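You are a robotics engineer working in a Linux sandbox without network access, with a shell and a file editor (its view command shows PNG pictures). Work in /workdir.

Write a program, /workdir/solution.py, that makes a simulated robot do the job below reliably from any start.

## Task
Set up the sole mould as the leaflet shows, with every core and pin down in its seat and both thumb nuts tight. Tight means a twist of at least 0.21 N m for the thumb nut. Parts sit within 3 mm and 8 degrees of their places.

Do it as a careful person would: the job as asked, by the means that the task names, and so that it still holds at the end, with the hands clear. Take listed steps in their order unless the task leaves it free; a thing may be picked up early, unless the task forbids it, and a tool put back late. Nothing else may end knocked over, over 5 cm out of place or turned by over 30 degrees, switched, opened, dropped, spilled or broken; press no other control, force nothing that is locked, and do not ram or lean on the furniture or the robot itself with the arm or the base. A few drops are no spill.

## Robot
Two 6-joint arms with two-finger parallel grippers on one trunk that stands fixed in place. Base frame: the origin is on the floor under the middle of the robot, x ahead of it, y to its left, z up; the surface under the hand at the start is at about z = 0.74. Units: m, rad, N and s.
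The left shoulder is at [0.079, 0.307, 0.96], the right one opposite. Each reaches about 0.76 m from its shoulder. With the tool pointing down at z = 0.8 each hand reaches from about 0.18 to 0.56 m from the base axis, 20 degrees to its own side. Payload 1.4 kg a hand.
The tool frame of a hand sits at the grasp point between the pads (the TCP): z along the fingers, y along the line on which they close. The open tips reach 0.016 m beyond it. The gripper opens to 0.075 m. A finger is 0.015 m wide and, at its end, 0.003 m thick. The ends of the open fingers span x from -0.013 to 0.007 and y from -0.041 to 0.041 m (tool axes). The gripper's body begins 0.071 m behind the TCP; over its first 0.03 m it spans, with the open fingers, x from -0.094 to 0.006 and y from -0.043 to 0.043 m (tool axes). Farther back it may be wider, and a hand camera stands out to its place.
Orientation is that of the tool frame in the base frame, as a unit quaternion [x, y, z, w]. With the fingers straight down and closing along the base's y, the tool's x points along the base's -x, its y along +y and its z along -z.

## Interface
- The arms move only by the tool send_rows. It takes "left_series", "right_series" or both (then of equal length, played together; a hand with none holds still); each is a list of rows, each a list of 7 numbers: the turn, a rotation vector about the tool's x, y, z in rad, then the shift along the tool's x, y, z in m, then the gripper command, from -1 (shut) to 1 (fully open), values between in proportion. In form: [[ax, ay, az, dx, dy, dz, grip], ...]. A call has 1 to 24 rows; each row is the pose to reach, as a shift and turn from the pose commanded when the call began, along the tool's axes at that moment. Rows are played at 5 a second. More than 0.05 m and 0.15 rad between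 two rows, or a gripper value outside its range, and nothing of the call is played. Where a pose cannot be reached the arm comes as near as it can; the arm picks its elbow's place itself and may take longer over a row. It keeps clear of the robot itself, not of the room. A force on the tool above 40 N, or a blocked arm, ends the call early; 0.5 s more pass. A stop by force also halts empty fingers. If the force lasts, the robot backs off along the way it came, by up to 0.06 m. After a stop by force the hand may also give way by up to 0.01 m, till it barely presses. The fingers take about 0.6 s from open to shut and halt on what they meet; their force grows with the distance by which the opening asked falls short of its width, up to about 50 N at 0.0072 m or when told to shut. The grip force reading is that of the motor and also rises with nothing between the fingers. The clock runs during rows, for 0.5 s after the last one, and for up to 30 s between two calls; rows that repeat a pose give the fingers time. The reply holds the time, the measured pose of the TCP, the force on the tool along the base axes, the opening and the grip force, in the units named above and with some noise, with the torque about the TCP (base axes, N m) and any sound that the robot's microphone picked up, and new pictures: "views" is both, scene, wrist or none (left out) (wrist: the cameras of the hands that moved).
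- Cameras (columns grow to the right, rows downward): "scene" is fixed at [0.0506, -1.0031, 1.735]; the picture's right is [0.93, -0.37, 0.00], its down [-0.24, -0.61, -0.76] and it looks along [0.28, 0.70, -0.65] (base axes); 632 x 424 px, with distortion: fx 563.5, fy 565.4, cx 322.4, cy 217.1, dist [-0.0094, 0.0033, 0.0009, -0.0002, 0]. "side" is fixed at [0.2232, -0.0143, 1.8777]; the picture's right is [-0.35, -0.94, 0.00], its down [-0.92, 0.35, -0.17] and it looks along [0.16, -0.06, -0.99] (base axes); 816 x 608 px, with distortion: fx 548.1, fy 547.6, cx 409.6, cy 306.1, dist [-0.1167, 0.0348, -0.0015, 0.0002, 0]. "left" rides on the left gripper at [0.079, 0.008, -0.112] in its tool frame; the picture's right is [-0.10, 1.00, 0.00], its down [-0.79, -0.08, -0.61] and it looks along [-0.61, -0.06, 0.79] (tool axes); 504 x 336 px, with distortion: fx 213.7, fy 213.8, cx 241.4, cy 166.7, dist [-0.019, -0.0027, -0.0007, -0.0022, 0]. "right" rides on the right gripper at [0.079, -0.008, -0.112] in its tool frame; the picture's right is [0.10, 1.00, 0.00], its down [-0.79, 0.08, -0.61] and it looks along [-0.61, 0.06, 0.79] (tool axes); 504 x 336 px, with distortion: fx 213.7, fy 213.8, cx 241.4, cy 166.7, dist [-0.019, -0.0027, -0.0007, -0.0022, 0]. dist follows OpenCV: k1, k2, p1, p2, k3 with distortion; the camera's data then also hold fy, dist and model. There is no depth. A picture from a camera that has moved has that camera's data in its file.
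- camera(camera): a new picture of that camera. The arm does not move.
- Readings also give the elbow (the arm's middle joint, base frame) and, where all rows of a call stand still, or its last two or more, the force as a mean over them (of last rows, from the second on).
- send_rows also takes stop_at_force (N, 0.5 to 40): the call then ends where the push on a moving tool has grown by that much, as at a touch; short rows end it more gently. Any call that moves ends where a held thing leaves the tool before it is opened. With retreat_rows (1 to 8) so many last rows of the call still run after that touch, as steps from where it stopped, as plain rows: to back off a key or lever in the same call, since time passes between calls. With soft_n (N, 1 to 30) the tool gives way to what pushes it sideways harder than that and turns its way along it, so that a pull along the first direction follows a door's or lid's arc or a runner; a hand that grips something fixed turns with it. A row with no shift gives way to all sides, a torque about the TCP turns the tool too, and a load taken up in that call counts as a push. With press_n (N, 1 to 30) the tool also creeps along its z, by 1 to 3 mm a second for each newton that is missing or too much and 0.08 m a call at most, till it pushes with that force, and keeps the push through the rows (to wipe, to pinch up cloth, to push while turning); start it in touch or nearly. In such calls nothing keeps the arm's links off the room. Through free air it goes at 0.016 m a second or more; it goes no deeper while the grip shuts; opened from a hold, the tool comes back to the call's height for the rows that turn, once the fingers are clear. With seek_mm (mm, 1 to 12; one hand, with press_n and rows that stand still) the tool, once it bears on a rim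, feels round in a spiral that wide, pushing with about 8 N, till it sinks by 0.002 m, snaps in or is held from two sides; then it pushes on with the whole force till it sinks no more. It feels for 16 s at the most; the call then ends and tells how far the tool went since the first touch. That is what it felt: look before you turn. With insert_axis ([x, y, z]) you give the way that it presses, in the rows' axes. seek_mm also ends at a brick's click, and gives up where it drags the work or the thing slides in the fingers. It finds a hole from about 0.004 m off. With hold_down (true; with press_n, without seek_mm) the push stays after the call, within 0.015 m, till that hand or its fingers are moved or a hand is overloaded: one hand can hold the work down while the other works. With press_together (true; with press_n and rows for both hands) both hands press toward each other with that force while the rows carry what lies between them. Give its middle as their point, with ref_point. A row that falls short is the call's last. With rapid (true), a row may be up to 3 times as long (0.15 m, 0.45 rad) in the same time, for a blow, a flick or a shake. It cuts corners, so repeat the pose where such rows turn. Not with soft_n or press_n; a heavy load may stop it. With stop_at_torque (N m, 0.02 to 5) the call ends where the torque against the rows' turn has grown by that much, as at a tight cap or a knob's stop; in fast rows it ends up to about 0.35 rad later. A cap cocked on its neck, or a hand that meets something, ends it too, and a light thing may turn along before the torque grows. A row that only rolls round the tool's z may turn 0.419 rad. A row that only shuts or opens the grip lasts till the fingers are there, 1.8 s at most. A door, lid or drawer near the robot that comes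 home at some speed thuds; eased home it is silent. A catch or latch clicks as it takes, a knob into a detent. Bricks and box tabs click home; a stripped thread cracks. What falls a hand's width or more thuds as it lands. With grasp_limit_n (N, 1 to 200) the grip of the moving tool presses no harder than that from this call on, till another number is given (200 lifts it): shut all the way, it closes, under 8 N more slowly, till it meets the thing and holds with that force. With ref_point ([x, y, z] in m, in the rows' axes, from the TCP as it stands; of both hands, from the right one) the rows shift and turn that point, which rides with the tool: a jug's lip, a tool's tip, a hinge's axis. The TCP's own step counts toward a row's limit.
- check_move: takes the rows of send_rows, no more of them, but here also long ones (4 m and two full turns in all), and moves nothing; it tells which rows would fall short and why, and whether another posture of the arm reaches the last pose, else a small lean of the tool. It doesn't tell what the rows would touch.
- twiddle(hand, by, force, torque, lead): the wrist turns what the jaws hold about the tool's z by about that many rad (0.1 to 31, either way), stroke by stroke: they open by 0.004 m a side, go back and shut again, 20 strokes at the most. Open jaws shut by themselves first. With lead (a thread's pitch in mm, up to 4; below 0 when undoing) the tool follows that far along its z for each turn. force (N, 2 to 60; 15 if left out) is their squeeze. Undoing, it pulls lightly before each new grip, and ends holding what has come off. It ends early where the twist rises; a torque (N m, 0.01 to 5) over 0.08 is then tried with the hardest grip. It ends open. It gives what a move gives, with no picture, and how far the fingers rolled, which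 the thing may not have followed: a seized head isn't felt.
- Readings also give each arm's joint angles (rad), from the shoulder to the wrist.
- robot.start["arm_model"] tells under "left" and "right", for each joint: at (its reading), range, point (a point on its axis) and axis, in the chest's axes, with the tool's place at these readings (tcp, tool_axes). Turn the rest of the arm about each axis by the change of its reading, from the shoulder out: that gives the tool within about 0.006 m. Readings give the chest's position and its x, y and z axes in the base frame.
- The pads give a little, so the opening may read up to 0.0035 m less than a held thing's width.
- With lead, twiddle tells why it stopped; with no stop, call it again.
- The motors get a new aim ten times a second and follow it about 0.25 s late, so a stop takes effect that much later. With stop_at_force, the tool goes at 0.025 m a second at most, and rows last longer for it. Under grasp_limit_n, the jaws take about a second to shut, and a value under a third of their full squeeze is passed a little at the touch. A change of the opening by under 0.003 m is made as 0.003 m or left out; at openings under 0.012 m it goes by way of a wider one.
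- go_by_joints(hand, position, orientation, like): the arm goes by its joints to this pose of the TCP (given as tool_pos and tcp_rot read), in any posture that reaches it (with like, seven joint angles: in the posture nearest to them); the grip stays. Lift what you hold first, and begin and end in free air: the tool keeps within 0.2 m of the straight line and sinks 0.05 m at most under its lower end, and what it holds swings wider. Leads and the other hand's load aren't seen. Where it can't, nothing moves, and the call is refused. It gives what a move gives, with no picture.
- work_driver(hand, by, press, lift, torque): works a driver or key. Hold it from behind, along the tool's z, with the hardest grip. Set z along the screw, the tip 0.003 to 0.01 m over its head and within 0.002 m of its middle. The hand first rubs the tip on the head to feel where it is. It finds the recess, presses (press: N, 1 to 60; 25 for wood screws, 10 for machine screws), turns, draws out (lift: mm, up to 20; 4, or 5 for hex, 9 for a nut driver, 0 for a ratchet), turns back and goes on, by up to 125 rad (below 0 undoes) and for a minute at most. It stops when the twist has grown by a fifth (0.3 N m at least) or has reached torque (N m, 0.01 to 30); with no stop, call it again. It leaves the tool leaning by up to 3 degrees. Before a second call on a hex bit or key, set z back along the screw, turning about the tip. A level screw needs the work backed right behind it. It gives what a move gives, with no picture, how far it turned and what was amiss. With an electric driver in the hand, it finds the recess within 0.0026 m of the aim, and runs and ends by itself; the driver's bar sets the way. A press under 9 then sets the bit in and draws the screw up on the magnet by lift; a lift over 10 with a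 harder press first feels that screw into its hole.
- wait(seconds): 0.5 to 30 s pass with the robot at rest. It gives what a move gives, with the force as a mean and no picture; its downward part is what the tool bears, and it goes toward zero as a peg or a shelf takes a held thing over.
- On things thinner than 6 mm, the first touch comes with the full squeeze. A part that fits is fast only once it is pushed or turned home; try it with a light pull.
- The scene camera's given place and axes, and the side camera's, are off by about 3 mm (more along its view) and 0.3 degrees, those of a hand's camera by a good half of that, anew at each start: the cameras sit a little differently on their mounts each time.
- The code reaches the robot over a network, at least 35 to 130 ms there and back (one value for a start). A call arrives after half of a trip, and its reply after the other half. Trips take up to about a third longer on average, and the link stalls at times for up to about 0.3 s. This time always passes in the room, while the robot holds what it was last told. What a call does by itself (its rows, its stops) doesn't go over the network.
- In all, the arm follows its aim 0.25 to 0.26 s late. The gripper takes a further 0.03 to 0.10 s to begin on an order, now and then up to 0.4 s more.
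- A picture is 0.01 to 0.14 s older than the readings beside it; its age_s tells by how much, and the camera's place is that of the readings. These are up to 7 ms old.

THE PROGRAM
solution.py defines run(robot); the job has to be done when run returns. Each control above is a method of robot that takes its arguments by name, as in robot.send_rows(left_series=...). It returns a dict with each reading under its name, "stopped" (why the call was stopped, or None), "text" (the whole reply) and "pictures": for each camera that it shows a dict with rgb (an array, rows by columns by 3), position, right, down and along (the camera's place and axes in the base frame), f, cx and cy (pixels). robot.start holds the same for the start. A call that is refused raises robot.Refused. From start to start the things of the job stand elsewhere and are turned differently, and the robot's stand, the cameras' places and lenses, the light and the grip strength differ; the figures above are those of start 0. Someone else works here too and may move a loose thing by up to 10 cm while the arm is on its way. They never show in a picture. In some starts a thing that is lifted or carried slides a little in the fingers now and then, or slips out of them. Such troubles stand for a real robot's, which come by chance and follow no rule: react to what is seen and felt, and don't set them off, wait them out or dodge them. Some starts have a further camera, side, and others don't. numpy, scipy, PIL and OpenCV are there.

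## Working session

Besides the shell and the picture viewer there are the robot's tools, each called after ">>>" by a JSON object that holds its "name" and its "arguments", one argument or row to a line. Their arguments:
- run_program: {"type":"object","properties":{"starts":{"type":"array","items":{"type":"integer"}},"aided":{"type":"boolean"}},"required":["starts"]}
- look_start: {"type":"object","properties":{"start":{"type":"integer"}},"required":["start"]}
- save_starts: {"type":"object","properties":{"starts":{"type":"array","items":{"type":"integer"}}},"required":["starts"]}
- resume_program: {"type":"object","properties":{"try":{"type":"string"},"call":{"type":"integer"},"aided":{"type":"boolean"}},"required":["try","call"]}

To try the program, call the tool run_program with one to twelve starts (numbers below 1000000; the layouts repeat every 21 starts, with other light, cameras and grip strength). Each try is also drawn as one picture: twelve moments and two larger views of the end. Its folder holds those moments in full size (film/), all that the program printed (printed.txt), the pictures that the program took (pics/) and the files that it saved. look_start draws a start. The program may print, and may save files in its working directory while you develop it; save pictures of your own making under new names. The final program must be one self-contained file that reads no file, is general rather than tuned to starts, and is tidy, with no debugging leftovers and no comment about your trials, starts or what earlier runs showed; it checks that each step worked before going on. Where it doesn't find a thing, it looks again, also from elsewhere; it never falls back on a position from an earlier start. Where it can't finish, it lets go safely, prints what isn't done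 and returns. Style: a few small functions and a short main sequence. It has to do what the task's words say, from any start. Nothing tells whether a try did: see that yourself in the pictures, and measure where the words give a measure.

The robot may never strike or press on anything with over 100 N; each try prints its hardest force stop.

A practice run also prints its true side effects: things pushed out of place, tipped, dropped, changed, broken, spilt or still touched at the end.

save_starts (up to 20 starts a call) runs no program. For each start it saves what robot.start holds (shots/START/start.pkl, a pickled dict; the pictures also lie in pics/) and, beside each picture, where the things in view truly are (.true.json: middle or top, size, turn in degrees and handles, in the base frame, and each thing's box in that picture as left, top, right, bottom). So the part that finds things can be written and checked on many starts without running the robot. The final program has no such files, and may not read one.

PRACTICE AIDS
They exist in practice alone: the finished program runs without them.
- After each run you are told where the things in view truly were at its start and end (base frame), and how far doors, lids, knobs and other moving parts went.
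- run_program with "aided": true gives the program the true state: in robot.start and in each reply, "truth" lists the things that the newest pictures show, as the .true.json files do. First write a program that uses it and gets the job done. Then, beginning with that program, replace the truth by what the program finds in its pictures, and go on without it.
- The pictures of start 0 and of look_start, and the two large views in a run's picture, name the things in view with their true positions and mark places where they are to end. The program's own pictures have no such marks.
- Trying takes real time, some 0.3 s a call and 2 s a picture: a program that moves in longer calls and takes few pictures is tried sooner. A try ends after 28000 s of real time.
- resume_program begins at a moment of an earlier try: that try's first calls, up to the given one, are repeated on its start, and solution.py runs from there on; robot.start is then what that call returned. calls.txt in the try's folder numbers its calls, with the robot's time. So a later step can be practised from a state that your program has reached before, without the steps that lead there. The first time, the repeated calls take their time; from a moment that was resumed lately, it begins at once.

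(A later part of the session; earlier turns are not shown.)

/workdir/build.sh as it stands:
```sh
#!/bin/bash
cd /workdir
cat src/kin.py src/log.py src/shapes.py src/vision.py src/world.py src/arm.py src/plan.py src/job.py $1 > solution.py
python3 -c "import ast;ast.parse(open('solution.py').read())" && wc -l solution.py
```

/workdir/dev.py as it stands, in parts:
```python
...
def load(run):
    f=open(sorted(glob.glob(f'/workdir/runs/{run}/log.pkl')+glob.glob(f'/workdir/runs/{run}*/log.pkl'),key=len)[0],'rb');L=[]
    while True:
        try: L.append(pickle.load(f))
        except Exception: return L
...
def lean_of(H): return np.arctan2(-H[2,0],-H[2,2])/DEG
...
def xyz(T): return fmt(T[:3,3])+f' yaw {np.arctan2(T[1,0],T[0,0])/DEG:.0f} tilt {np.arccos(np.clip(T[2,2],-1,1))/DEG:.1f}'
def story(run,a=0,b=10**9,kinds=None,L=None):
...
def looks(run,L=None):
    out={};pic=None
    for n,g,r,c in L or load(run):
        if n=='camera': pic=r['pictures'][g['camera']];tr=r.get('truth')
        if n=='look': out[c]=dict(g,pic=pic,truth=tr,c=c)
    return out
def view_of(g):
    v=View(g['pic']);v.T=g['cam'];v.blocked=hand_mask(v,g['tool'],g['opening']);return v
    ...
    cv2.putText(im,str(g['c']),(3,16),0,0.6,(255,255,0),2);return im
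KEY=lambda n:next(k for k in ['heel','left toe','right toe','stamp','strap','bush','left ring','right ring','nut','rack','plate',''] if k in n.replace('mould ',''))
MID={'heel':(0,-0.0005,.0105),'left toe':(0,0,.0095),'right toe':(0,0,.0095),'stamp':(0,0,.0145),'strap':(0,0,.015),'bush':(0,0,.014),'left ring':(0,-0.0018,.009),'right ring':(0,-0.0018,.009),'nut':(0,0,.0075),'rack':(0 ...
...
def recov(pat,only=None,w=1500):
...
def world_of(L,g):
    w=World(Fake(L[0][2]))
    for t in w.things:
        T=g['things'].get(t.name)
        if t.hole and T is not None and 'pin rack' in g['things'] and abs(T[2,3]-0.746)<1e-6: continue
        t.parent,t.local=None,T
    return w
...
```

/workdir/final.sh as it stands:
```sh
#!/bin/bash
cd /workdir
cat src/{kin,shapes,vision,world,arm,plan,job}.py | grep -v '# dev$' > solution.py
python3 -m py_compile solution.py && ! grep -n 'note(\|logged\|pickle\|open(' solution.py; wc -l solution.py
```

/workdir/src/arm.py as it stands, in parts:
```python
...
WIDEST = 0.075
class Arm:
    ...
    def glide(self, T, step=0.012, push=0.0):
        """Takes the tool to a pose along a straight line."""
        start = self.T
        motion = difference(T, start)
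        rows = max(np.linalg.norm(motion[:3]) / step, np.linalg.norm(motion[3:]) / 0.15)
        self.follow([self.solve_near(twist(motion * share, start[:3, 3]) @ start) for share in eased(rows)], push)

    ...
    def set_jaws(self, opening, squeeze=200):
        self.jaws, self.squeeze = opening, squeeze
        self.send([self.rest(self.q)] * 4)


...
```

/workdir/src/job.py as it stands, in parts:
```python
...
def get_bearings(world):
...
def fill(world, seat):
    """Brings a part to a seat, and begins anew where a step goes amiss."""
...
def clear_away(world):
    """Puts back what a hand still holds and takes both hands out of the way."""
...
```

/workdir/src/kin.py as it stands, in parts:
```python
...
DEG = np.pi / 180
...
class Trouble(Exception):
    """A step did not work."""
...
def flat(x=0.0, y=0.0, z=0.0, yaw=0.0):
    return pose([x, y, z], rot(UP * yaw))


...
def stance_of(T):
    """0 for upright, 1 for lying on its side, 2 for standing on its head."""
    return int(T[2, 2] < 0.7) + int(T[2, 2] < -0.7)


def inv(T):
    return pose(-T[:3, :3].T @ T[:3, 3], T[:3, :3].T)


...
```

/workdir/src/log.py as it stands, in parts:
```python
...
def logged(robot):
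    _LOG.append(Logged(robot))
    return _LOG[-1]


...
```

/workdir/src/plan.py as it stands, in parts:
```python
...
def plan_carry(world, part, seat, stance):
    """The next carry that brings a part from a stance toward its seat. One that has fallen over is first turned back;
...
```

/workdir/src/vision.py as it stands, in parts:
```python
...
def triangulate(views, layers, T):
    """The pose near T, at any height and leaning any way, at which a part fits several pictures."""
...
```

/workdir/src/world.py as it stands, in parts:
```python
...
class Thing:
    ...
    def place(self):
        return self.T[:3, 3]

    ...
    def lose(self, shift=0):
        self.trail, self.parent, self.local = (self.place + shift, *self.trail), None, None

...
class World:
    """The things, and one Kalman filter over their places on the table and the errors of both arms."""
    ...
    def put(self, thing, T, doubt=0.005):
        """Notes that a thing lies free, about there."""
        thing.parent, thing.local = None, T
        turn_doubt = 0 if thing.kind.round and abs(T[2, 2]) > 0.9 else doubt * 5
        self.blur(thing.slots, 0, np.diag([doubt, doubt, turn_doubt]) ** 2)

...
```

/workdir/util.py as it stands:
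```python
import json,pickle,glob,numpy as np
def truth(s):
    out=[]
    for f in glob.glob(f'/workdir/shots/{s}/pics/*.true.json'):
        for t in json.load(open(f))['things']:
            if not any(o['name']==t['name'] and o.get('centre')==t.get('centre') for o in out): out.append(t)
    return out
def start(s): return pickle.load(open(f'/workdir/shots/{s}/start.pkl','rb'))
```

```bash
cd /workdir; cat > /tmp/a.py <<'E'
exec(open('dev.py').read())
L=load('030_start159');LK=looks('030_start159',L)
V=[view_of(LK[k]) for k in (411,413,415)]
w=world_of(L,LK[415]);part=next(t for t in w.parts if t.name=='left ring');part.handled=True
T=triangulate(V,part.kind.layers,flat(0.5775,0.01,0.79,-80*DEG));print(xyz(T))
w.put(part,T)
c=plan_carry(w,part,w.seats[11],stance_of(T));print(c.cost,c.arm and c.arm.hand,c.grip,c.goal and c.goal.parent and c.goal.parent.name,c.hold is not None and lean_of(c.hold))
E
python /tmp/a.py; wc -l exp/e?new.txt; cat src/arm.py; grep -n "call" runs/030_start159/calls.txt | sed -n 390,398p; sed -n 392,398p runs/030_start159/calls.txt
```

```text
[579.5 9.6 788.1] yaw -85 tilt 16.7
2.8611690531089193 left (-0.0373, -0.014, 1.6406094968746696, 0.013) plate 41.864410516154265
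   0 exp/e2new.txt
  95 exp/e3new.txt
  95 total


# ---------------------------------------------------------------- moving an arm

STIFFNESS = np.array([80, 80, 80, 10, 10, 10.0])
BAND = np.array([8.5, 14, 19, 21, 18, 14]) / 1000     # how far friction makes a joint trail its aim
BAND_PER_REACH = np.array([0, 0.04, 0, 0, 0, 0])
SAG = np.array([0, -4.5, -4, -1, 0, 0]) / 1000
BACKLASH = np.array([2, 0.5, 0.5, 1, 1.5, 1]) / 1000
KICK = np.array([2.15, 1.8, 2.0, 1.8, 1.65, 1.95])     # a short kick of so many bands just stirs a joint
KICK_GAIN = np.array([0.3, 0.5, 0.5, 0.25, 0.27, 0.33])
KICK_SCATTER = np.array([2.5, 5, 7, 3, 2, 1.5]) / 1000
WIDEST = 0.075


class Arm:
    """An arm: its readings, the model of their errors, and its moves."""

    def __init__(self, world, hand, slots):
        self.world, self.robot, self.hand, self.slots = world, world.robot, hand, slots
        self.base = LINKS[0] * [1, SIDE[hand], 1]
        self.errors = np.r_[np.zeros(22), -10, np.zeros(6), -3, -1.5, -0.7, -1.3, -2.5, -1.3, np.zeros(6)] / 1000
        self.held = self.grasp = self.origin = None     # the part in the hand, its pose there, and where it came from
        self.jams = []                                  # tool poses at which something was in the way
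        self.jaws, self.squeeze, self.play = WIDEST, 200, np.zeros(6)
        start = self.robot.start
        self.q = self.aim = joints_from_reading(hand, start["arm_model"][hand]["at"])
        self.opening = start[hand + "_grip_width"]
        view = View(start["pictures"][hand])
        self.given_mount = inv(forward(hand, self.q)) @ view.T
        self.mount = true_mount(view, self.given_mount, self.opening)

    def model(self, q, play=0):
        """The true pose of the tool at these readings, and how it depends on the errors: those of the joints,
        the stand and the tool, the play in the gears, and a rest that holds only near the present posture."""
        x = self.errors
        by_joint = np.hstack([np.eye(6), np.diag(np.sin(q)), np.diag(np.cos(q))])
        q = q + by_joint @ x[:18] + play * x[29:35]
        T = forward(self.hand, q)
        J = jacobian(self.hand, q, T[:3, 3])
        by_stand, by_tool = lever(T[:3, 3] - self.base)[:, :5], np.kron(np.eye(2), T[:3, :3])
        A = np.hstack([J @ by_joint, by_stand, by_tool, J * play, np.eye(6)])
        return twist(np.r_[x[18:23], 0], self.base) @ twist(x[35:], T[:3, 3]) @ T @ pose(x[23:26], rot(x[26:29])), A

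    @property
    def T(self):
        return self.model(self.q, self.play)[0]

    @property
    def place(self):
        return self.T[:3, 3]

    def tilt_doubt(self):
        A = self.model(self.q)[1][3:5]
        return np.sqrt(np.max(A @ self.world.P[np.ix_(self.slots, self.slots)] @ A.T))

    def solve(self, T):
        """The readings at which the tool truly has this pose."""
        q = inverse(self.hand, T)
        for _ in range(3):
            q = inverse(self.hand, forward(self.hand, q) @ inv(self.model(q)[0]) @ T)
        return q

    def solve_near(self, T):
        """Like solve, but draws the pose toward the arm's base until it is within reach."""
        inward = (self.base - T[:3, 3]) * [1, 1, 0]
        for share in np.arange(0, 0.3, 0.002):
            q = self.solve(pose(inward * share) @ T)
            if q[2] > Q_MIN[2] + 0.02:
                break
        return np.clip(q, Q_MIN, Q_MAX)

    def band(self, q):
        return BAND + BAND_PER_REACH * np.linalg.norm(forward(self.hand, q)[:2, 3] - self.base[:2])

    def take_reading(self, q):
        keep = np.exp(-np.linalg.norm(q - self.q) / 0.7)
        self.errors[35:] *= keep
        self.world.blur(self.slots[35:], keep, SCATTER * (1 - keep ** 2))
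        self.q, self.play = q, np.clip((self.aim - self.rest(q)) / self.band(q), -1, 1)

    def take_reply(self, reply):
        self.take_reading(read_joints(self.hand, reply))
        self.opening = reply[self.hand + "_grip_width"]
        slack = jacobian(self.hand, self.q, self.place) * BACKLASH / 2
        self.world.blur(self.slots[35:], 1, slack @ slack.T)
        note("state", hand=self.hand, q=self.q, aim=self.aim, tool=self.T, rest=self.rest(self.q), held=self.held and self.held.name, opening=self.opening)  # dev

    def picture(self):
        view = View(self.robot.camera(camera=self.hand)["pictures"][self.hand])
        self.take_reading(inverse(self.hand, view.T @ inv(self.given_mount)))
        view.T = self.T @ self.mount
        view.blocked = hand_mask(view, self.T, self.opening)
        return view

    def rest(self, q, push=0.0):
        """The aim at which the joints just bear the load at q, and push the tool down with some force."""
        tool = forward(self.hand, q)
        torque = -jacobian(self.hand, q, tool[:3, 3])[2] * push
        if self.held:
            torque += jacobian(self.hand, q, (tool @ self.held.local)[:3, 3])[2] * self.held.kind.mass * 9.81
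        return q + SAG + torque / STIFFNESS

    def anchor(self):
        """Aims at where the arm stands, so that the commanded pose is known again."""
        self.aim = np.clip(self.q, Q_MIN, Q_MAX)
        T = forward(self.hand, self.aim)
        self.take_reply(self.robot.go_by_joints(hand=self.hand, position=T[:3, 3].tolist(),
                                                orientation=Rotation.from_matrix(T[:3, :3]).as_quat().tolist()))

    def send(self, aims):
        """Plays joint aims, one a row. Tells why the arm was stopped, if it was."""
        aims, grip = np.clip(aims, Q_MIN - 0.02, Q_MAX), min(2 * float(self.jaws) / WIDEST - 1, 1)
        note("send", hand=self.hand, aims=aims, q=self.q)  # dev
        for first in range(0, len(aims), 24):
            back = inv(forward(self.hand, self.aim))
            steps = [back @ forward(self.hand, q) for q in aims[first:first + 24]]
            rows = [[*rotvec(D[:3, :3]).tolist(), *D[:3, 3].tolist(), grip] for D in steps]
            reply = self.robot.send_rows(**{self.hand + "_series": rows}, rapid=True, grasp_limit_n=self.squeeze)
            self.aim = aims[first:first + 24][-1]
            self.take_reply(reply)
            stop = reply["stopped"] or ("out of reach" in reply["text"] and "out of reach")
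            for arm in self.world.arms if stop else []:
                arm.anchor()
            if self.held and (self.opening < 0.004 or "left the tool" in reply["text"]):
                self.held.lose()
                self.held = None
                raise Trouble("it slipped out of the fingers")
            if stop:
                return stop
        return None

    def follow(self, path, push=0.0):
        """Goes through joint angles, with the aim ahead by what friction and load take.
        Friction alone can look like an obstacle, so only a second stop counts."""
        for _ in range(2):
            aims, way, last = [], np.zeros(6), self.q
            for q in path:
                way, last = np.clip(way + (q - last) / 0.005, -1, 1), q
                aims.append(self.rest(q, push) + way * self.band(q))
            stop = self.send(aims + aims[-1:])
            if not stop:
                return
            path = path[np.argmin(np.linalg.norm(np.array(path) - self.q, axis=1)):]
            if np.abs(path[-1] - self.q).max() < 0.025:
                return
        self.jams.append(self.model(path[-1])[0])
        raise Trouble(stop)

    def swing(self, goal):
        """Goes by the joints, without dipping under the lower end of the way."""
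        ends = [forward(self.hand, q)[:3, 3] for q in (self.q, goal)]
        rows = max(np.abs(goal - self.q).max() / 0.16, np.linalg.norm(ends[1] - ends[0]) / 0.028)
        path = [self.q + (goal - self.q) * share for share in eased(rows)]
        for q in path:
            place = forward(self.hand, q)[:3, 3]
            q[1] += max(0, min(ends[0][2], ends[1][2]) - place[2]) / min(jacobian(self.hand, q, place)[2, 1], -0.2)
        self.follow(path)

    def glide(self, T, step=0.012, push=0.0):
        """Takes the tool to a pose along a straight line."""
        start = self.T
        motion = difference(T, start)
        rows = max(np.linalg.norm(motion[:3]) / step, np.linalg.norm(motion[3:]) / 0.15)
        self.follow([self.solve_near(twist(motion * share, start[:3, 3]) @ start) for share in eased(rows)], push)

    def nudge(self, dq, extra):
        """Moves joints by less than their friction band, with a short kick."""
        rest, band = self.rest(self.q), np.sign(dq) * self.band(self.q)
        self.send([rest - 0.8 * band, rest + KICK * band + dq / KICK_GAIN + extra, rest - 0.8 * band, rest + dq / 2])

    def wiggle(self, T, push):
        """Presses toward a pose, with the joints rocking so that they don't stick."""
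        q = self.solve(T)
        aim = self.rest(q, push) + np.clip((q - self.q) / 0.005, -1, 1) * self.band(q)
        rock = [BAND * [1, 0, 1, 1, 1, 1] * np.cos(k * np.pi / 2 + np.array([0, 0, 1.5, 1.5, 0, 1])) for k in range(8)]
        self.send([*(aim + np.array(rock)), aim])

    def set_jaws(self, opening, squeeze=200):
        self.jaws, self.squeeze = opening, squeeze
        self.send([self.rest(self.q)] * 4)


def eased(rows):
    """Shares of a way that starts and ends gently."""
    count = int(rows) + 3
    return 0.5 - 0.5 * np.cos(np.pi * np.arange(1, count + 1) / count)
392 618.4 s camera
393 619.9 s send_rows
394 622.2 s send_rows
395 622.2 s camera
396 627.1 s send_rows
397 630.9 s send_rows
398 631.0 s camera
```

```bash
cd /workdir && cat > exp/e15.py <<'E'

def run(robot):
    global bring
    robot = logged(robot)
    world = World(robot)
    get_bearings(world)
    rng = np.random.default_rng(int(abs(world.plate.place[0]) * 1e9) % 100000)
    real_bring, drops = bring, [0]

    def bring(world, arm, goal):
        real_bring(world, arm, goal)
        part = arm.held
        if drops[0] and goal.parent is world.plate:
            size = (0.003, 0.012, 0.025)[drops[0] - 1]
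            drops[0] -= 1
            off = flat(rng.uniform(-size, size), rng.uniform(-size, min(size, 0.006)), rng.uniform(0.032, 0.06), rng.uniform(-size, size) * 6)
            arm.glide(goal.T @ off @ inv(part.local))
            part.lose()
            arm.held = None
            arm.set_jaws(min(arm.opening + 0.012, WIDEST))
            raise Trouble("dropped")

    for k in range(13):
        drops[0] = 3 * (k >= 11)
        try:
            fill(world, world.seats[k])
        except Trouble as t:
            print(world.seats[k].name, "FAILED", t)
            clear_away(world)
    clear_away(world)
E
sleep 500; wc -l exp/e?new.txt
```

```text
   0 exp/e2new.txt
  95 exp/e3new.txt
  95 total
```

```bash
cd /workdir; wc -l exp/e?new.txt; ps aux --sort=-%cpu | head -6; free -m; cat /tmp/bash_jobs.1000/ce30f9dc74ed/std*
```

```text
   0 exp/e2new.txt
  95 exp/e3new.txt
  95 total
USER       PID %CPU %MEM    VSZ   RSS TTY      STAT START   TIME COMMAND
root         1  0.6  0.3  67312 14764 ?        S<Ll 03:57   5:59 /process_api --firecracker-init --addr 0.0.0.0:2024 --max-ws-buffer-size 32768 --block-local-connections --log-vsock-port 5002 --control-vsock-port 5001 --listen-vsock-port 2024 --tcp-readiness-only --auth-required
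root       403  0.5  0.0      0     0 ?        I    03:57   5:13 [kdamond.0]
root        15  0.0  0.0      0     0 ?        I    03:57   0:09 [rcu_preempt]
               total        used        free      shared  buff/cache   available
Mem:            3984         625        3359          13         248        3359
Swap:              0           0           0
-rw-r--r-- 1 agent agent  9949 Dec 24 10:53 exp/base.txt
-rw-r--r-- 1 agent agent  2287 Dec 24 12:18 exp/e2a.txt
-rw-r--r-- 1 agent agent  4794 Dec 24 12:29 exp/e2b.txt
-rw-r--r-- 1 agent agent  7108 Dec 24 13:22 exp/e2c.txt
-rw-r--r-- 1 agent agent  6421 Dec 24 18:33 exp/e3base.txt
-rw-r--r-- 1 agent agent 10508 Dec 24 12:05 exp/new.txt
-rw-r--r-- 1 agent agent  8688 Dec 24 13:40 exp/new2.txt
  173 exp/base.txt
   34 exp/e2a.txt
   73 exp/e2b.txt
  107 exp/e2c.txt
   95 exp/e3base.txt
  173 exp/new.txt
  133 exp/new2.txt
  788 total
```

```bash
cd /workdir && ps -o pid,ppid,stat,time,cmd -u agent | grep exam; kill -- -$(cat /tmp/bash_jobs.1000/ce30f9dc74ed/pid); sleep 2; pgrep -af exam.py; ./build.sh exp/e15.py
```

```text
14707 14704 S    00:00:00 grep exam
1941 solution.py
```

>>> {"name": "run_program", "arguments": {
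  "starts": [168,169,170,171,172,173,174,175,176,177],
  "aided": true
}}

```text
start 168: the program ran to its end; ended at 983 s after 572 calls; force stops 0; side effects: none; picture: runs/031_start168/film.png
truly, at the start (base frame, m): heel core middle [0.394, 0.298, 0.75], turned -113.0 degrees; left toe core middle [0.573, 0.394, 0.749], turned -110.0 degrees; size stamp middle [0.51, -0.391, 0.761], turned -115.0 degrees; strap pin middle [0.55, -0.409, 0.761], turned -115.0 degrees; strap pin middle [0.533, -0.445, 0.761], turned -115.0 degrees; left mould ring middle [0.469, 0.168, 0.749], turned -100.0 degrees; heel core middle [0.461, 0.294, 0.75], turned -86.0 degrees; right toe core middle [0.563, 0.312, 0.749], turned -101.0 degrees; size stamp middle [0.493, -0.427, 0.761], turned -115.0 degrees; strap pin middle [0.586, -0.426, 0.761], turned -115.0 degrees; strap pin middle [0.569, -0.462, 0.761], turned -115.0 degrees; right mould ring middle [0.558, -0.253, 0.749], turned -97.0 degrees; sprue bush middle [0.616, -0.462, 0.76], turned -115.0 degrees; thumb nut middle [0.66, 0.232, 0.747], turned -95.0 degrees; thumb nut middle [0.783, 0.235, 0.747], turned -55.0 degrees; pin rack middle [0.558, -0.435, 0.75], turned -115.0 degrees
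truly, at the end (base frame, m): heel core middle [0.524, 0.019, 0.776], turned -90.0 degrees; left toe core middle [0.633, 0.019, 0.775], turned -90.0 degrees; size stamp middle [0.561, -0.119, 0.773], turned -91.0 degrees; strap pin middle [0.587, -0.001, 0.773], turned -92.0 degrees; strap pin middle [0.587, 0.039, 0.773], turned -88.0 degrees; left mould ring middle [0.578, 0.019, 0.781], turned -90.0 degrees; heel core middle [0.524, -0.119, 0.776], turned -90.0 degrees; right toe core middle [0.633, -0.119, 0.775], turned -90.0 degrees; size stamp middle [0.561, 0.019, 0.773], turned -90.0 degrees; strap pin middle [0.587, -0.139, 0.773], turned -88.0 degrees; strap pin middle [0.587, -0.099, 0.773], turned -91.0 degrees; right mould ring middle [0.578, -0.119, 0.781], turned -90.0 degrees; sprue bush middle [0.555, -0.05, 0.772], turned -90.0 degrees; thumb nut middle [0.66, 0.232, 0.747], turned -95.0 degrees; thumb nut middle [0.783, 0.235, 0.747], turned -55.0 degrees; pin rack middle [0.56, -0.436, 0.75], turned -115.0 degrees
Trouble with the right heel core: it slipped out of the fingers.
Trouble with the left ring: dropped.
Trouble with the left ring: dropped.
Trouble with the left ring: dropped.
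Trouble with the right ring: dropped.
Trouble with the right ring: dropped.
Trouble with the right ring: dropped.

start 169: the program ran to its end; ended at 878 s after 531 calls; force stops 0; side effects: none; picture: runs/031_start169/film.png
truly, at the start (base frame, m): heel core middle [0.395, 0.269, 0.75], turned -86.0 degrees; left toe core middle [0.56, 0.416, 0.749], turned -86.0 degrees; size stamp middle [0.413, -0.392, 0.761], turned -111.0 degrees; strap pin middle [0.454, -0.408, 0.761], turned -111.0 degrees; strap pin middle [0.44, -0.446, 0.761], turned -111.0 degrees; left mould ring middle [0.504, 0.158, 0.749], turned -101.0 degrees; heel core middle [0.476, 0.367, 0.75], turned -72.0 degrees; right toe core middle [0.566, 0.283, 0.749], turned -116.0 degrees; size stamp middle [0.399, -0.43, 0.761], turned -111.0 degrees; strap pin middle [0.492, -0.423, 0.761], turned -111.0 degrees; strap pin middle [0.477, -0.46, 0.761], turned -111.0 degrees; right mould ring middle [0.573, -0.268, 0.749], turned -104.0 degrees; sprue bush middle [0.523, -0.457, 0.76], turned -111.0 degrees; thumb nut middle [0.637, 0.282, 0.747], turned -100.0 degrees; thumb nut middle [0.79, 0.242, 0.747], turned -88.0 degrees; pin rack middle [0.464, -0.434, 0.75], turned -111.0 degrees
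truly, at the end (base frame, m): heel core middle [0.524, 0.019, 0.776], turned -90.0 degrees; left toe core middle [0.632, 0.019, 0.775], turned -90.0 degrees; size stamp middle [0.561, -0.119, 0.773], turned -89.0 degrees; strap pin middle [0.587, -0.001, 0.773], turned -92.0 degrees; strap pin middle [0.587, 0.039, 0.773], turned -89.0 degrees; left mould ring middle [0.578, 0.019, 0.781], turned -90.0 degrees; heel core middle [0.524, -0.119, 0.776], turned -90.0 degrees; right toe core middle [0.632, -0.119, 0.775], turned -91.0 degrees; size stamp middle [0.561, 0.019, 0.773], turned -88.0 degrees; strap pin middle [0.587, -0.139, 0.773], turned -93.0 degrees; strap pin middle [0.587, -0.099, 0.773], turned -91.0 degrees; right mould ring middle [0.577, -0.119, 0.781], turned -90.0 degrees; sprue bush middle [0.555, -0.05, 0.772], turned -92.0 degrees; thumb nut middle [0.637, 0.282, 0.747], turned -100.0 degrees; thumb nut middle [0.79, 0.242, 0.747], turned -88.0 degrees; pin rack middle [0.465, -0.43, 0.75], turned -113.0 degrees
Trouble with the left ring: dropped.
Trouble with the left ring: dropped.
Trouble with the left ring: dropped.
Trouble with the right ring: dropped.
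Trouble with the right ring: dropped.
Trouble with the right ring: dropped.

start 170: the program ran to its end; ended at 956 s after 562 calls; force stops 0; side effects: none; picture: runs/031_start170/film.png
truly, at the start (base frame, m): heel core middle [0.424, 0.265, 0.75], turned -90.0 degrees; left toe core middle [0.579, 0.392, 0.749], turned -57.0 degrees; size stamp middle [0.402, -0.382, 0.761], turned -99.0 degrees; strap pin middle [0.445, -0.389, 0.761], turned -99.0 degrees; strap pin middle [0.439, -0.429, 0.761], turned -99.0 degrees; left mould ring middle [0.581, 0.153, 0.749], turned -93.0 degrees; heel core middle [0.441, 0.355, 0.75], turned -55.0 degrees; right toe core middle [0.585, 0.273, 0.749], turned -90.0 degrees; size stamp middle [0.395, -0.422, 0.761], turned -99.0 degrees; strap pin middle [0.484, -0.396, 0.761], turned -99.0 degrees; strap pin middle [0.478, -0.435, 0.761], turned -99.0 degrees; right mould ring middle [0.491, -0.256, 0.749], turned -90.0 degrees; sprue bush middle [0.523, -0.423, 0.76], turned -99.0 degrees; thumb nut middle [0.72, 0.307, 0.747], turned -90.0 degrees; thumb nut middle [0.712, 0.382, 0.747], turned -98.0 degrees; pin rack middle [0.46, -0.412, 0.75], turned -99.0 degrees
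truly, at the end (base frame, m): heel core middle [0.524, 0.019, 0.776], turned -89.0 degrees; left toe core middle [0.633, 0.019, 0.775], turned -90.0 degrees; size stamp middle [0.561, -0.119, 0.773], turned -91.0 degrees; strap pin middle [0.587, -0.001, 0.773], turned -90.0 degrees; strap pin middle [0.587, 0.039, 0.773], turned -90.0 degrees; left mould ring middle [0.577, 0.019, 0.781], turned -90.0 degrees; heel core middle [0.525, -0.119, 0.776], turned -90.0 degrees; right toe core middle [0.632, -0.119, 0.775], turned -90.0 degrees; size stamp middle [0.561, 0.019, 0.773], turned -90.0 degrees; strap pin middle [0.587, -0.139, 0.773], turned -89.0 degrees; strap pin middle [0.587, -0.099, 0.773], turned -85.0 degrees; right mould ring middle [0.578, -0.118, 0.781], turned -90.0 degrees; sprue bush middle [0.555, -0.05, 0.772], turned -91.0 degrees; thumb nut middle [0.72, 0.307, 0.747], turned -90.0 degrees; thumb nut middle [0.712, 0.382, 0.747], turned -98.0 degrees; pin rack middle [0.463, -0.414, 0.75], turned -100.0 degrees
Trouble with the right toe core: it slipped out of the fingers.
Trouble with the left ring: dropped.
Trouble with the left ring: dropped.
Trouble with the left ring: dropped.
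Trouble with the right ring: dropped.
Trouble with the right ring: dropped.
Trouble with the right ring: dropped.

start 171: the program ran to its end; ended at 1211 s after 709 calls; force stops 0; side effects: none; picture: runs/031_start171/film.png
truly, at the start (base frame, m): heel core middle [0.497, 0.26, 0.75], turned -123.0 degrees; left toe core middle [0.556, 0.39, 0.749], turned -95.0 degrees; size stamp middle [0.415, -0.412, 0.761], turned -98.0 degrees; strap pin middle [0.459, -0.419, 0.761], turned -98.0 degrees; strap pin middle [0.453, -0.458, 0.761], turned -98.0 degrees; left mould ring middle [0.603, 0.145, 0.749], turned -82.0 degrees; heel core middle [0.374, 0.372, 0.75], turned -66.0 degrees; right toe core middle [0.581, 0.278, 0.749], turned -77.0 degrees; size stamp middle [0.41, -0.452, 0.761], turned -98.0 degrees; strap pin middle [0.498, -0.425, 0.761], turned -98.0 degrees; strap pin middle [0.493, -0.464, 0.761], turned -98.0 degrees; right mould ring middle [0.602, -0.271, 0.749], turned -107.0 degrees; sprue bush middle [0.537, -0.45, 0.76], turned -98.0 degrees; thumb nut middle [0.744, 0.285, 0.747], turned -113.0 degrees; thumb nut middle [0.76, 0.34, 0.747], turned -69.0 degrees; pin rack middle [0.474, -0.441, 0.75], turned -98.0 degrees
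truly, at the end (base frame, m): heel core middle [0.524, -0.119, 0.776], turned -90.0 degrees; left toe core middle [0.633, 0.019, 0.775], turned -90.0 degrees; size stamp middle [0.561, -0.119, 0.773], turned -91.0 degrees; strap pin middle [0.587, -0.001, 0.773], turned -90.0 degrees; strap pin middle [0.587, 0.039, 0.773], turned -90.0 degrees; left mould ring middle [0.578, 0.019, 0.781], turned -90.0 degrees; heel core middle [0.524, 0.019, 0.776], turned -90.0 degrees; right toe core middle [0.632, -0.119, 0.775], turned -90.0 degrees; size stamp middle [0.561, 0.019, 0.773], turned -92.0 degrees; strap pin middle [0.587, -0.139, 0.773], turned -91.0 degrees; strap pin middle [0.587, -0.099, 0.773], turned -88.0 degrees; right mould ring middle [0.577, -0.119, 0.781], turned -90.0 degrees; sprue bush middle [0.555, -0.05, 0.772], turned -90.0 degrees; thumb nut middle [0.744, 0.285, 0.747], turned -113.0 degrees; thumb nut middle [0.76, 0.34, 0.747], turned -69.0 degrees; pin rack middle [0.476, -0.44, 0.75], turned -99.0 degrees
Trouble with the left ring: dropped.
Trouble with the left ring: dropped.
Trouble with the left ring: dropped.
Trouble with the left ring: it has shifted in the fingers.
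Trouble with the left ring: it has shifted in the fingers.
Trouble with the left ring: it has shifted in the fingers.
Trouble with the left ring: it has shifted in the fingers.
Trouble with the left ring: it has shifted in the fingers.
Trouble with the right ring: dropped.
Trouble with the right ring: dropped.
Trouble with the right ring: dropped.

start 172: the program ran to its end; ended at 1396 s after 777 calls; force stops 0; side effects: none; picture: runs/031_start172/film.png
truly, at the start (base frame, m): heel core middle [0.493, 0.278, 0.75], turned -101.0 degrees; left toe core middle [0.571, 0.377, 0.749], turned -99.0 degrees; size stamp middle [0.471, -0.449, 0.761], turned -69.0 degrees; strap pin middle [0.512, -0.433, 0.761], turned -69.0 degrees; strap pin middle [0.527, -0.471, 0.761], turned -69.0 degrees; left mould ring middle [0.506, 0.169, 0.749], turned -98.0 degrees; heel core middle [0.387, 0.287, 0.75], turned -49.0 degrees; right toe core middle [0.575, 0.292, 0.749], turned -114.0 degrees; size stamp middle [0.485, -0.486, 0.761], turned -69.0 degrees; strap pin middle [0.55, -0.419, 0.761], turned -69.0 degrees; strap pin middle [0.564, -0.456, 0.761], turned -69.0 degrees; right mould ring middle [0.658, -0.293, 0.749], turned -85.0 degrees; sprue bush middle [0.596, -0.423, 0.76], turned -69.0 degrees; thumb nut middle [0.669, 0.255, 0.747], turned -81.0 degrees; thumb nut middle [0.67, 0.333, 0.747], turned -71.0 degrees; pin rack middle [0.536, -0.446, 0.75], turned -69.0 degrees
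truly, at the end (base frame, m): heel core middle [0.524, -0.119, 0.776], turned -90.0 degrees; left toe core middle [0.633, 0.019, 0.775], turned -91.0 degrees; size stamp middle [0.561, 0.019, 0.773], turned -88.0 degrees; strap pin middle [0.587, 0.039, 0.773], turned -92.0 degrees; strap pin middle [0.587, -0.001, 0.773], turned -91.0 degrees; left mould ring middle [0.577, 0.019, 0.781], turned -90.0 degrees; heel core middle [0.524, 0.019, 0.776], turned -90.0 degrees; right toe core middle [0.632, -0.119, 0.775], turned -90.0 degrees; size stamp middle [0.561, -0.119, 0.773], turned -90.0 degrees; strap pin middle [0.587, -0.099, 0.773], turned -91.0 degrees; strap pin middle [0.587, -0.139, 0.773], turned -95.0 degrees; right mould ring middle [0.577, -0.119, 0.781], turned -90.0 degrees; sprue bush middle [0.555, -0.05, 0.772], turned -66.0 degrees; thumb nut middle [0.669, 0.255, 0.747], turned -81.0 degrees; thumb nut middle [0.67, 0.333, 0.747], turned -71.0 degrees; pin rack middle [0.539, -0.451, 0.75], turned -68.0 degrees
Trouble with the left ring: dropped.
Trouble with the left ring: dropped.
Trouble with the left ring: it is not where it was.
Trouble with the left ring: dropped.
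Trouble with the left ring: it has shifted in the fingers.
Trouble with the left ring: it has shifted in the fingers.
Trouble with the left ring: it has shifted in the fingers.
Trouble with the left ring: it has shifted in the fingers.
Trouble with the left ring: it has shifted in the fingers.
left ring FAILED it has shifted in the fingers
Trouble with the right ring: dropped.
Trouble with the right ring: dropped.
Trouble with the right ring: dropped.
Trouble with the right ring: it has shifted in the fingers.
Trouble with the right ring: it has shifted in the fingers.
Trouble with the right ring: it has shifted in the fingers.

start 173: the program ran to its end; ended at 1098 s after 586 calls; force stops 0; side effects: none; picture: runs/031_start173/film.png
truly, at the start (base frame, m): heel core middle [0.369, 0.263, 0.75], turned -112.0 degrees; left toe core middle [0.572, 0.406, 0.749], turned -108.0 degrees; size stamp middle [0.377, -0.418, 0.761], turned -67.0 degrees; strap pin middle [0.418, -0.401, 0.761], turned -67.0 degrees; strap pin middle [0.433, -0.438, 0.761], turned -67.0 degrees; left mould ring middle [0.609, 0.151, 0.749], turned -78.0 degrees; heel core middle [0.406, 0.374, 0.75], turned -95.0 degrees; right toe core middle [0.548, 0.317, 0.749], turned -98.0 degrees; size stamp middle [0.393, -0.454, 0.761], turned -67.0 degrees; strap pin middle [0.455, -0.385, 0.761], turned -67.0 degrees; strap pin middle [0.47, -0.422, 0.761], turned -67.0 degrees; right mould ring middle [0.602, -0.269, 0.749], turned -88.0 degrees; sprue bush middle [0.501, -0.387, 0.76], turned -67.0 degrees; thumb nut middle [0.698, 0.296, 0.747], turned -65.0 degrees; thumb nut middle [0.772, 0.367, 0.747], turned -117.0 degrees; pin rack middle [0.442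, -0.412, 0.75], turned -67.0 degrees
truly, at the end (base frame, m): heel core middle [0.524, 0.019, 0.776], turned -90.0 degrees; left toe core middle [0.632, 0.019, 0.775], turned -90.0 degrees; size stamp middle [0.561, 0.019, 0.773], turned -87.0 degrees; strap pin middle [0.587, 0.039, 0.773], turned -92.0 degrees; strap pin middle [0.587, -0.001, 0.773], turned -90.0 degrees; left mould ring middle [0.578, 0.019, 0.781], turned -90.0 degrees; heel core middle [0.524, -0.119, 0.776], turned -89.0 degrees; right toe core middle [0.632, -0.119, 0.775], turned -90.0 degrees; size stamp middle [0.561, -0.119, 0.773], turned -90.0 degrees; strap pin middle [0.587, -0.099, 0.773], turned -91.0 degrees; strap pin middle [0.587, -0.139, 0.773], turned -90.0 degrees; right mould ring middle [0.578, -0.118, 0.781], turned -90.0 degrees; sprue bush middle [0.555, -0.05, 0.772], turned -105.0 degrees; thumb nut middle [0.698, 0.296, 0.747], turned -65.0 degrees; thumb nut middle [0.772, 0.367, 0.747], turned -117.0 degrees; pin rack middle [0.441, -0.41, 0.75], turned -69.0 degrees
Trouble with the left ring: dropped.
Trouble with the left ring: dropped.
Trouble with the left ring: dropped.
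Trouble with the right ring: dropped.
Trouble with the right ring: dropped.
Trouble with the right ring: dropped.

start 174: the program ran to its end; ended at 943 s after 557 calls; force stops 0; side effects: none; picture: runs/031_start174/film.png
truly, at the start (base frame, m): heel core middle [0.41, 0.268, 0.75], turned -99.0 degrees; left toe core middle [0.574, 0.384, 0.749], turned -88.0 degrees; size stamp middle [0.496, -0.457, 0.761], turned -63.0 degrees; strap pin middle [0.535, -0.436, 0.761], turned -63.0 degrees; strap pin middle [0.553, -0.472, 0.761], turned -63.0 degrees; left mould ring middle [0.526, 0.177, 0.749], turned -90.0 degrees; heel core middle [0.459, 0.367, 0.75], turned -43.0 degrees; right toe core middle [0.575, 0.305, 0.749], turned -109.0 degrees; size stamp middle [0.514, -0.492, 0.761], turned -63.0 degrees; strap pin middle [0.571, -0.418, 0.761], turned -63.0 degrees; strap pin middle [0.589, -0.454, 0.761], turned -63.0 degrees; right mould ring middle [0.46, -0.266, 0.749], turned -112.0 degrees; sprue bush middle [0.617, -0.417, 0.76], turned -63.0 degrees; thumb nut middle [0.692, 0.298, 0.747], turned -83.0 degrees; thumb nut middle [0.663, 0.397, 0.747], turned -81.0 degrees; pin rack middle [0.56, -0.446, 0.75], turned -63.0 degrees
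truly, at the end (base frame, m): heel core middle [0.525, 0.019, 0.776], turned -90.0 degrees; left toe core middle [0.632, 0.019, 0.775], turned -90.0 degrees; size stamp middle [0.561, 0.019, 0.773], turned -88.0 degrees; strap pin middle [0.587, 0.039, 0.773], turned -91.0 degrees; strap pin middle [0.587, -0.001, 0.773], turned -14.0 degrees; left mould ring middle [0.577, 0.019, 0.781], turned -90.0 degrees; heel core middle [0.525, -0.119, 0.776], turned -89.0 degrees; right toe core middle [0.633, -0.119, 0.775], turned -90.0 degrees; size stamp middle [0.561, -0.119, 0.773], turned -88.0 degrees; strap pin middle [0.587, -0.099, 0.773], turned -29.0 degrees; strap pin middle [0.587, -0.139, 0.773], turned -31.0 degrees; right mould ring middle [0.577, -0.119, 0.781], turned -90.0 degrees; sprue bush middle [0.555, -0.05, 0.772], turned 0.0 degrees; thumb nut middle [0.692, 0.298, 0.747], turned -83.0 degrees; thumb nut middle [0.663, 0.397, 0.747], turned -81.0 degrees; pin rack middle [0.558, -0.443, 0.75], turned -64.0 degrees
Trouble with the right toe core: it slipped out of the fingers.
Trouble with the left ring: dropped.
Trouble with the left ring: dropped.
Trouble with the left ring: dropped.
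Trouble with the left ring: it has shifted in the fingers.
Trouble with the right ring: dropped.
Trouble with the right ring: dropped.
Trouble with the right ring: dropped.

start 175: the program ran to its end; ended at 1094 s after 607 calls; force stops 0; side effects: none; picture: runs/031_start175/film.png
truly, at the start (base frame, m): heel core middle [0.398, 0.151, 0.75], turned -95.0 degrees; left toe core middle [0.555, 0.397, 0.749], turned -80.0 degrees; size stamp middle [0.495, -0.471, 0.761], turned -61.0 degrees; strap pin middle [0.533, -0.45, 0.761], turned -61.0 degrees; strap pin middle [0.553, -0.485, 0.761], turned -61.0 degrees; left mould ring middle [0.571, 0.147, 0.749], turned -93.0 degrees; heel core middle [0.418, 0.312, 0.75], turned -39.0 degrees; right toe core middle [0.559, 0.303, 0.749], turned -102.0 degrees; size stamp middle [0.514, -0.506, 0.761], turned -61.0 degrees; strap pin middle [0.568, -0.43, 0.761], turned -61.0 degrees; strap pin middle [0.588, -0.465, 0.761], turned -61.0 degrees; right mould ring middle [0.48, -0.3, 0.749], turned -95.0 degrees; sprue bush middle [0.615, -0.427, 0.76], turned -61.0 degrees; thumb nut middle [0.73, 0.307, 0.747], turned -91.0 degrees; thumb nut middle [0.678, 0.371, 0.747], turned -103.0 degrees; pin rack middle [0.559, -0.459, 0.75], turned -61.0 degrees
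truly, at the end (base frame, m): heel core middle [0.525, 0.019, 0.776], turned -89.0 degrees; left toe core middle [0.632, 0.019, 0.775], turned -90.0 degrees; size stamp middle [0.561, 0.019, 0.773], turned -92.0 degrees; strap pin middle [0.587, 0.039, 0.773], turned 15.0 degrees; strap pin middle [0.587, -0.001, 0.773], turned -15.0 degrees; left mould ring middle [0.578, 0.019, 0.781], turned -90.0 degrees; heel core middle [0.525, -0.119, 0.776], turned -89.0 degrees; right toe core middle [0.632, -0.119, 0.775], turned -90.0 degrees; size stamp middle [0.561, -0.119, 0.773], turned -90.0 degrees; strap pin middle [0.587, -0.099, 0.773], turned -31.0 degrees; strap pin middle [0.587, -0.139, 0.773], turned -30.0 degrees; right mould ring middle [0.577, -0.119, 0.781], turned -90.0 degrees; sprue bush middle [0.555, -0.05, 0.772], turned -19.0 degrees; thumb nut middle [0.73, 0.307, 0.747], turned -91.0 degrees; thumb nut middle [0.678, 0.371, 0.747], turned -103.0 degrees; pin rack middle [0.558, -0.458, 0.75], turned -61.0 degrees
Trouble with the right heel core: it is not where it was.
Trouble with the left ring: dropped.
Trouble with the left ring: dropped.
Trouble with the left ring: dropped.
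Trouble with the left ring: it has shifted in the fingers.
Trouble with the left ring: it has shifted in the fingers.
Trouble with the right ring: dropped.
Trouble with the right ring: dropped.
Trouble with the right ring: dropped.
Trouble with the right ring: it has shifted in the fingers.

start 176: the program ran to its end; ended at 891 s after 568 calls; force stops 1, the hardest at 40 N; side effects: none; picture: runs/031_start176/film.png
truly, at the start (base frame, m): heel core middle [0.357, 0.202, 0.75], turned -88.0 degrees; left toe core middle [0.598, 0.416, 0.749], turned -97.0 degrees; size stamp middle [0.487, -0.429, 0.761], turned -63.0 degrees; strap pin middle [0.526, -0.409, 0.761], turned -63.0 degrees; strap pin middle [0.544, -0.445, 0.761], turned -63.0 degrees; left mould ring middle [0.546, 0.158, 0.749], turned -91.0 degrees; heel core middle [0.477, 0.404, 0.75], turned -85.0 degrees; right toe core middle [0.576, 0.311, 0.749], turned -94.0 degrees; size stamp middle [0.505, -0.465, 0.761], turned -63.0 degrees; strap pin middle [0.562, -0.391, 0.761], turned -63.0 degrees; strap pin middle [0.58, -0.426, 0.761], turned -63.0 degrees; right mould ring middle [0.538, -0.273, 0.749], turned -90.0 degrees; sprue bush middle [0.608, -0.389, 0.76], turned -63.0 degrees; thumb nut middle [0.747, 0.301, 0.747], turned -76.0 degrees; thumb nut middle [0.696, 0.262, 0.747], turned -94.0 degrees
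truly, at the end (base frame, m): heel core middle [0.525, 0.019, 0.776], turned -90.0 degrees; left toe core middle [0.632, 0.019, 0.775], turned -90.0 degrees; size stamp middle [0.561, 0.019, 0.773], turned -91.0 degrees; strap pin middle [0.587, 0.039, 0.773], turned -90.0 degrees; strap pin middle [0.587, -0.001, 0.773], turned -11.0 degrees; left mould ring middle [0.578, 0.019, 0.781], turned -90.0 degrees; heel core middle [0.525, -0.119, 0.776], turned -90.0 degrees; right toe core middle [0.632, -0.119, 0.775], turned -90.0 degrees; size stamp middle [0.561, -0.119, 0.773], turned -92.0 degrees; strap pin middle [0.587, -0.099, 0.773], turned -90.0 degrees; strap pin middle [0.587, -0.139, 0.773], turned -29.0 degrees; right mould ring middle [0.578, -0.119, 0.781], turned -90.0 degrees; sprue bush middle [0.555, -0.05, 0.772], turned -32.0 degrees; thumb nut middle [0.747, 0.301, 0.747], turned -76.0 degrees; thumb nut middle [0.696, 0.262, 0.747], turned -94.0 degrees; pin rack middle [0.552, -0.419, 0.75], turned -63.0 degrees
Trouble with the left heel core: it is not where it was.
Trouble with the left ring: dropped.
Trouble with the left ring: dropped.
Trouble with the left ring: dropped.
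Trouble with the right ring: dropped.
Trouble with the right ring: dropped.
Trouble with the right ring: dropped.

start 177: the program ran to its end; ended at 1358 s after 756 calls; force stops 0; side effects: none; picture: runs/031_start177/film.png
truly, at the start (base frame, m): heel core middle [0.394, 0.195, 0.75], turned -105.0 degrees; left toe core middle [0.564, 0.373, 0.749], turned -85.0 degrees; size stamp middle [0.48, -0.396, 0.761], turned -117.0 degrees; strap pin middle [0.519, -0.416, 0.761], turned -117.0 degrees; strap pin middle [0.501, -0.452, 0.761], turned -117.0 degrees; left mould ring middle [0.587, 0.167, 0.749], turned -80.0 degrees; heel core middle [0.36, 0.267, 0.75], turned -71.0 degrees; right toe core middle [0.577, 0.289, 0.749], turned -100.0 degrees; size stamp middle [0.462, -0.432, 0.761], turned -117.0 degrees; strap pin middle [0.555, -0.434, 0.761], turned -117.0 degrees; strap pin middle [0.537, -0.47, 0.761], turned -117.0 degrees; right mould ring middle [0.524, -0.296, 0.749], turned -94.0 degrees; sprue bush middle [0.584, -0.47, 0.76], turned -117.0 degrees; thumb nut middle [0.752, 0.255, 0.747], turned -67.0 degrees; thumb nut middle [0.703, 0.334, 0.747], turned -122.0 degrees; pin rack middle [0.526, -0.442, 0.75], turned -117.0 degrees
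truly, at the end (base frame, m): heel core middle [0.525, -0.119, 0.776], turned -90.0 degrees; left toe core middle [0.633, 0.019, 0.775], turned -90.0 degrees; size stamp middle [0.561, -0.119, 0.773], turned -90.0 degrees; strap pin middle [0.587, -0.001, 0.773], turned -92.0 degrees; strap pin middle [0.587, 0.039, 0.773], turned -91.0 degrees; left mould ring middle [0.576, 0.019, 0.781], turned -90.0 degrees; heel core middle [0.524, 0.019, 0.776], turned -89.0 degrees; right toe core middle [0.632, -0.119, 0.775], turned -90.0 degrees; size stamp middle [0.561, 0.019, 0.773], turned -90.0 degrees; strap pin middle [0.587, -0.139, 0.773], turned -87.0 degrees; strap pin middle [0.587, -0.099, 0.773], turned -91.0 degrees; right mould ring middle [0.577, -0.118, 0.781], turned -90.0 degrees; sprue bush middle [0.555, -0.05, 0.772], turned -88.0 degrees; thumb nut middle [0.752, 0.255, 0.747], turned -67.0 degrees; thumb nut middle [0.703, 0.334, 0.747], turned -122.0 degrees; pin rack middle [0.528, -0.437, 0.75], turned -118.0 degrees
Trouble with the left toe core: it slipped out of the fingers.
Trouble with the left ring: dropped.
Trouble with the left ring: dropped.
Trouble with the left ring: dropped.
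Trouble with the left ring: it has shifted in the fingers.
Trouble with the left ring: it has shifted in the fingers.
Trouble with the left ring: it has shifted in the fingers.
Trouble with the left ring: it has shifted in the fingers.
Trouble with the right ring: dropped.
Trouble with the right ring: dropped.
Trouble with the right ring: dropped.
Trouble with the right ring: it has shifted in the fingers.
Trouble with the right ring: it has shifted in the fingers.
Trouble with the right ring: it has shifted in the fingers.
```

```bash
cd /workdir; ./final.sh; cat > /tmp/a.py <<'E'
exec(open('dev.py').read())
for s in (171,172,177): recov(f'031_start{s}',only='ring',w=900)
L=load('031_start176')
for n,g,r,c in L:
    if r and r.get('stopped'): print(c,r['stopped']);story('',c-8,c+3,'plan took lowered pushed state trouble found',L)
E
python /tmp/a.py
```

```text
1847 solution.py
tart171   left ring dropped|380 FOUND  t9/9 [-0 1 1]|380 plan l36F|389 too|395 
tart171   left ring dropped|401 FOUND  t8/8 [-0 -0 0]|401 plan l26F|409 too|415 
tart171   left ring dropped|421 FOUND  t7/7 [0 1 0]|421 plan l31F|429 too|436 it has shifted i|451 FOUND  t7/7 [1 1 -0]|451 plan l31F|459 too|466 it has shifted i|480 FOUND  t7/7 [0 -0 -0]|480 plan l31F|500 too|507 it has shifted i|522 FOUND  t8/7 [0 0 -0]|522 plan l34F|534 too|540 it has shifted i|554 FOUND  t7/7 [0 1 -0]|554 plan l34F|568 too|575 it has shifted i|589 FOUND  t9/9 [0 1 -0]|589 plan l36F|597 too|612 low|617 plan r19F|626 too|633 
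tart171   right ring dropped|639 FOUND  t1/1 [-0 -0 -0]|639 plan r19F|655 too|661 
tart171   right ring dropped|667 FOUND  t0/0 [-0 -0 0]|667 plan r22F|675 too|681 
tart171   right ring dropped|687 FOUND  t0/0 [-0 -0 0]|687 plan r19F|695 too|703 low
tart172   left ring dropped|374 FOUND  t21/21 [0 0 0]|374 plan l28F|382 too|388 
tart172   left ring dropped|394 FOUND  t164/16 [0 -1 6]|394 dra|396 not where it was|402 FOUND  t16/16 [0 0 -0]|402 plan l39F|410 too|415 
tart172   left ring dropped|421 FOUND  t7/7 [-0 0 0]|421 plan l35F|429 too|436 it has shifted i|451 FOUND  t7/6 [-0 0 1]|451 plan l34F|459 too|466 it has shifted i|481 FOUND  t7/6 [-0 0 0]|481 plan l34F|491 too|498 it has shifted i|512 FOUND  t7/7 [-0 -0 0]|512 plan l34F|520 too|527 it has shifted i|541 FOUND  t7/7 [-0 0 0]|541 plan l34F|551 too|558 it has shifted i|570 FOUND  t0/0 [1 0 0]|570 plan l28F|582 too|598 low|604 plan r28F|612 too|619 
tart172   right ring dropped|625 FOUND  t1/1 [1 0 0]|625 plan r20F|633 too|639 
tart172   right ring dropped|645 FOUND  t18/18 [-0 0 0]|645 plan r28F|653 too|658 
tart172   right ring dropped|664 FOUND  t7/7 [0 0 0]|664 plan r25F|672 too|679 it has shifted i|694 FOUND  t7/7 [0 -1 0]|694 plan r25F|702 too|709 it has shifted i|724 FOUND  t7/7 [0 -0 -0]|724 plan r25F|732 too|739 it has shifted i|751 FOUND  t7/7 [1 -0 -0]|751 plan r25F|759 too|771 low
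tart177   left ring dropped|406 FOUND  t11/11 [0 1 -0]|406 plan l26F|414 too|420 
tart177   left ring dropped|426 FOUND  t18/18 [0 1 1]|426 plan l38F|434 too|439 
tart177   left ring dropped|445 FOUND  t7/7 [0 1 1]|445 plan l34F|453 too|460 it has shifted i|475 FOUND  t7/7 [-0 0 -0]|475 plan l34F|483 too|490 it has shifted i|504 FOUND  t7/7 [-0 0 -0]|504 plan l34F|514 too|521 it has shifted i|535 FOUND  t7/7 [0 0 -0]|535 plan l34F|543 too|550 it has shifted i|564 FOUND  t8/8 [0 1 0]|564 plan l34F|572 too|586 low|591 plan r19F|600 too|606 
tart177   right ring dropped|612 FOUND  t8/8 [0 -0 0]|612 plan r25F|620 too|626 
tart177   right ring dropped|632 FOUND  t18/18 [-0 -0 -0]|632 plan r24F|640 too|645 
tart177   right ring dropped|651 FOUND  t8/8 [0 1 0]|651 plan r24F|659 too|665 it has shifted i|677 FOUND  t8/7 [0 0 -0]|677 plan r24F|685 too|692 it has shifted i|704 FOUND  t8/8 [0 0 -0]|704 plan r24F|712 too|719 it has shifted i|731 FOUND  t15/15 [0 0 0]|731 plan r28F|739 too|750 low
322 stopped in row 4 (right hand): the force on the tool passed its limit at 40 N (the readings are from after the stop); the commanded pose is now the measured one
315 state r [587.4 -4.1 809.9] q [500 1113 -667 511 37 14] lag [2 3 -8 17 -15 7] 10.4
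317 state r [586.9 -4.9 809.8] q [499 1112 -666 515 39 -8] lag [1 1 1 -1 -2 11] 10.4
319 state r [585.5 -3.1 809.3] q [500 1111 -663 513 39 -5] lag [-2 2 -3 3 -0 -2] 10.4
321 state r [584.4 -4.7 802.9] q [501 1124 -666 517 38 -4] lag [-2 49 5 0 1 -1] 10.4
321 lowered thing=right strap pin of the left sole error=[0.7 -1.2 -12.6 3.0 -2.8 -37.6]
322 STOPPED stopped in row 4 (right hand): the force on the tool passed its limit at 40 N (the readings are from after the stop); the commanded pose is now the measured one
322 state r [584.7 -4.8 791.5] q [502 1142 -654 488 39 -5] lag [2 51 32 -7 -2 1] 10.4
323 state l [294.0 412.0 933.6] q [404 132 305 1134 5 392] lag [-3 20 -10 -6 -5 5] 65.7
324 state r [584.8 -5.2 790.5] q [501 1144 -658 490 38 -5] lag [1 4 8 1 1 -0] 10.4
325 pushed thing=right strap pin of the left sole error=[0.1 0.1 -0.1 4.0 -5.0 -36.3] gap=0.000103
```

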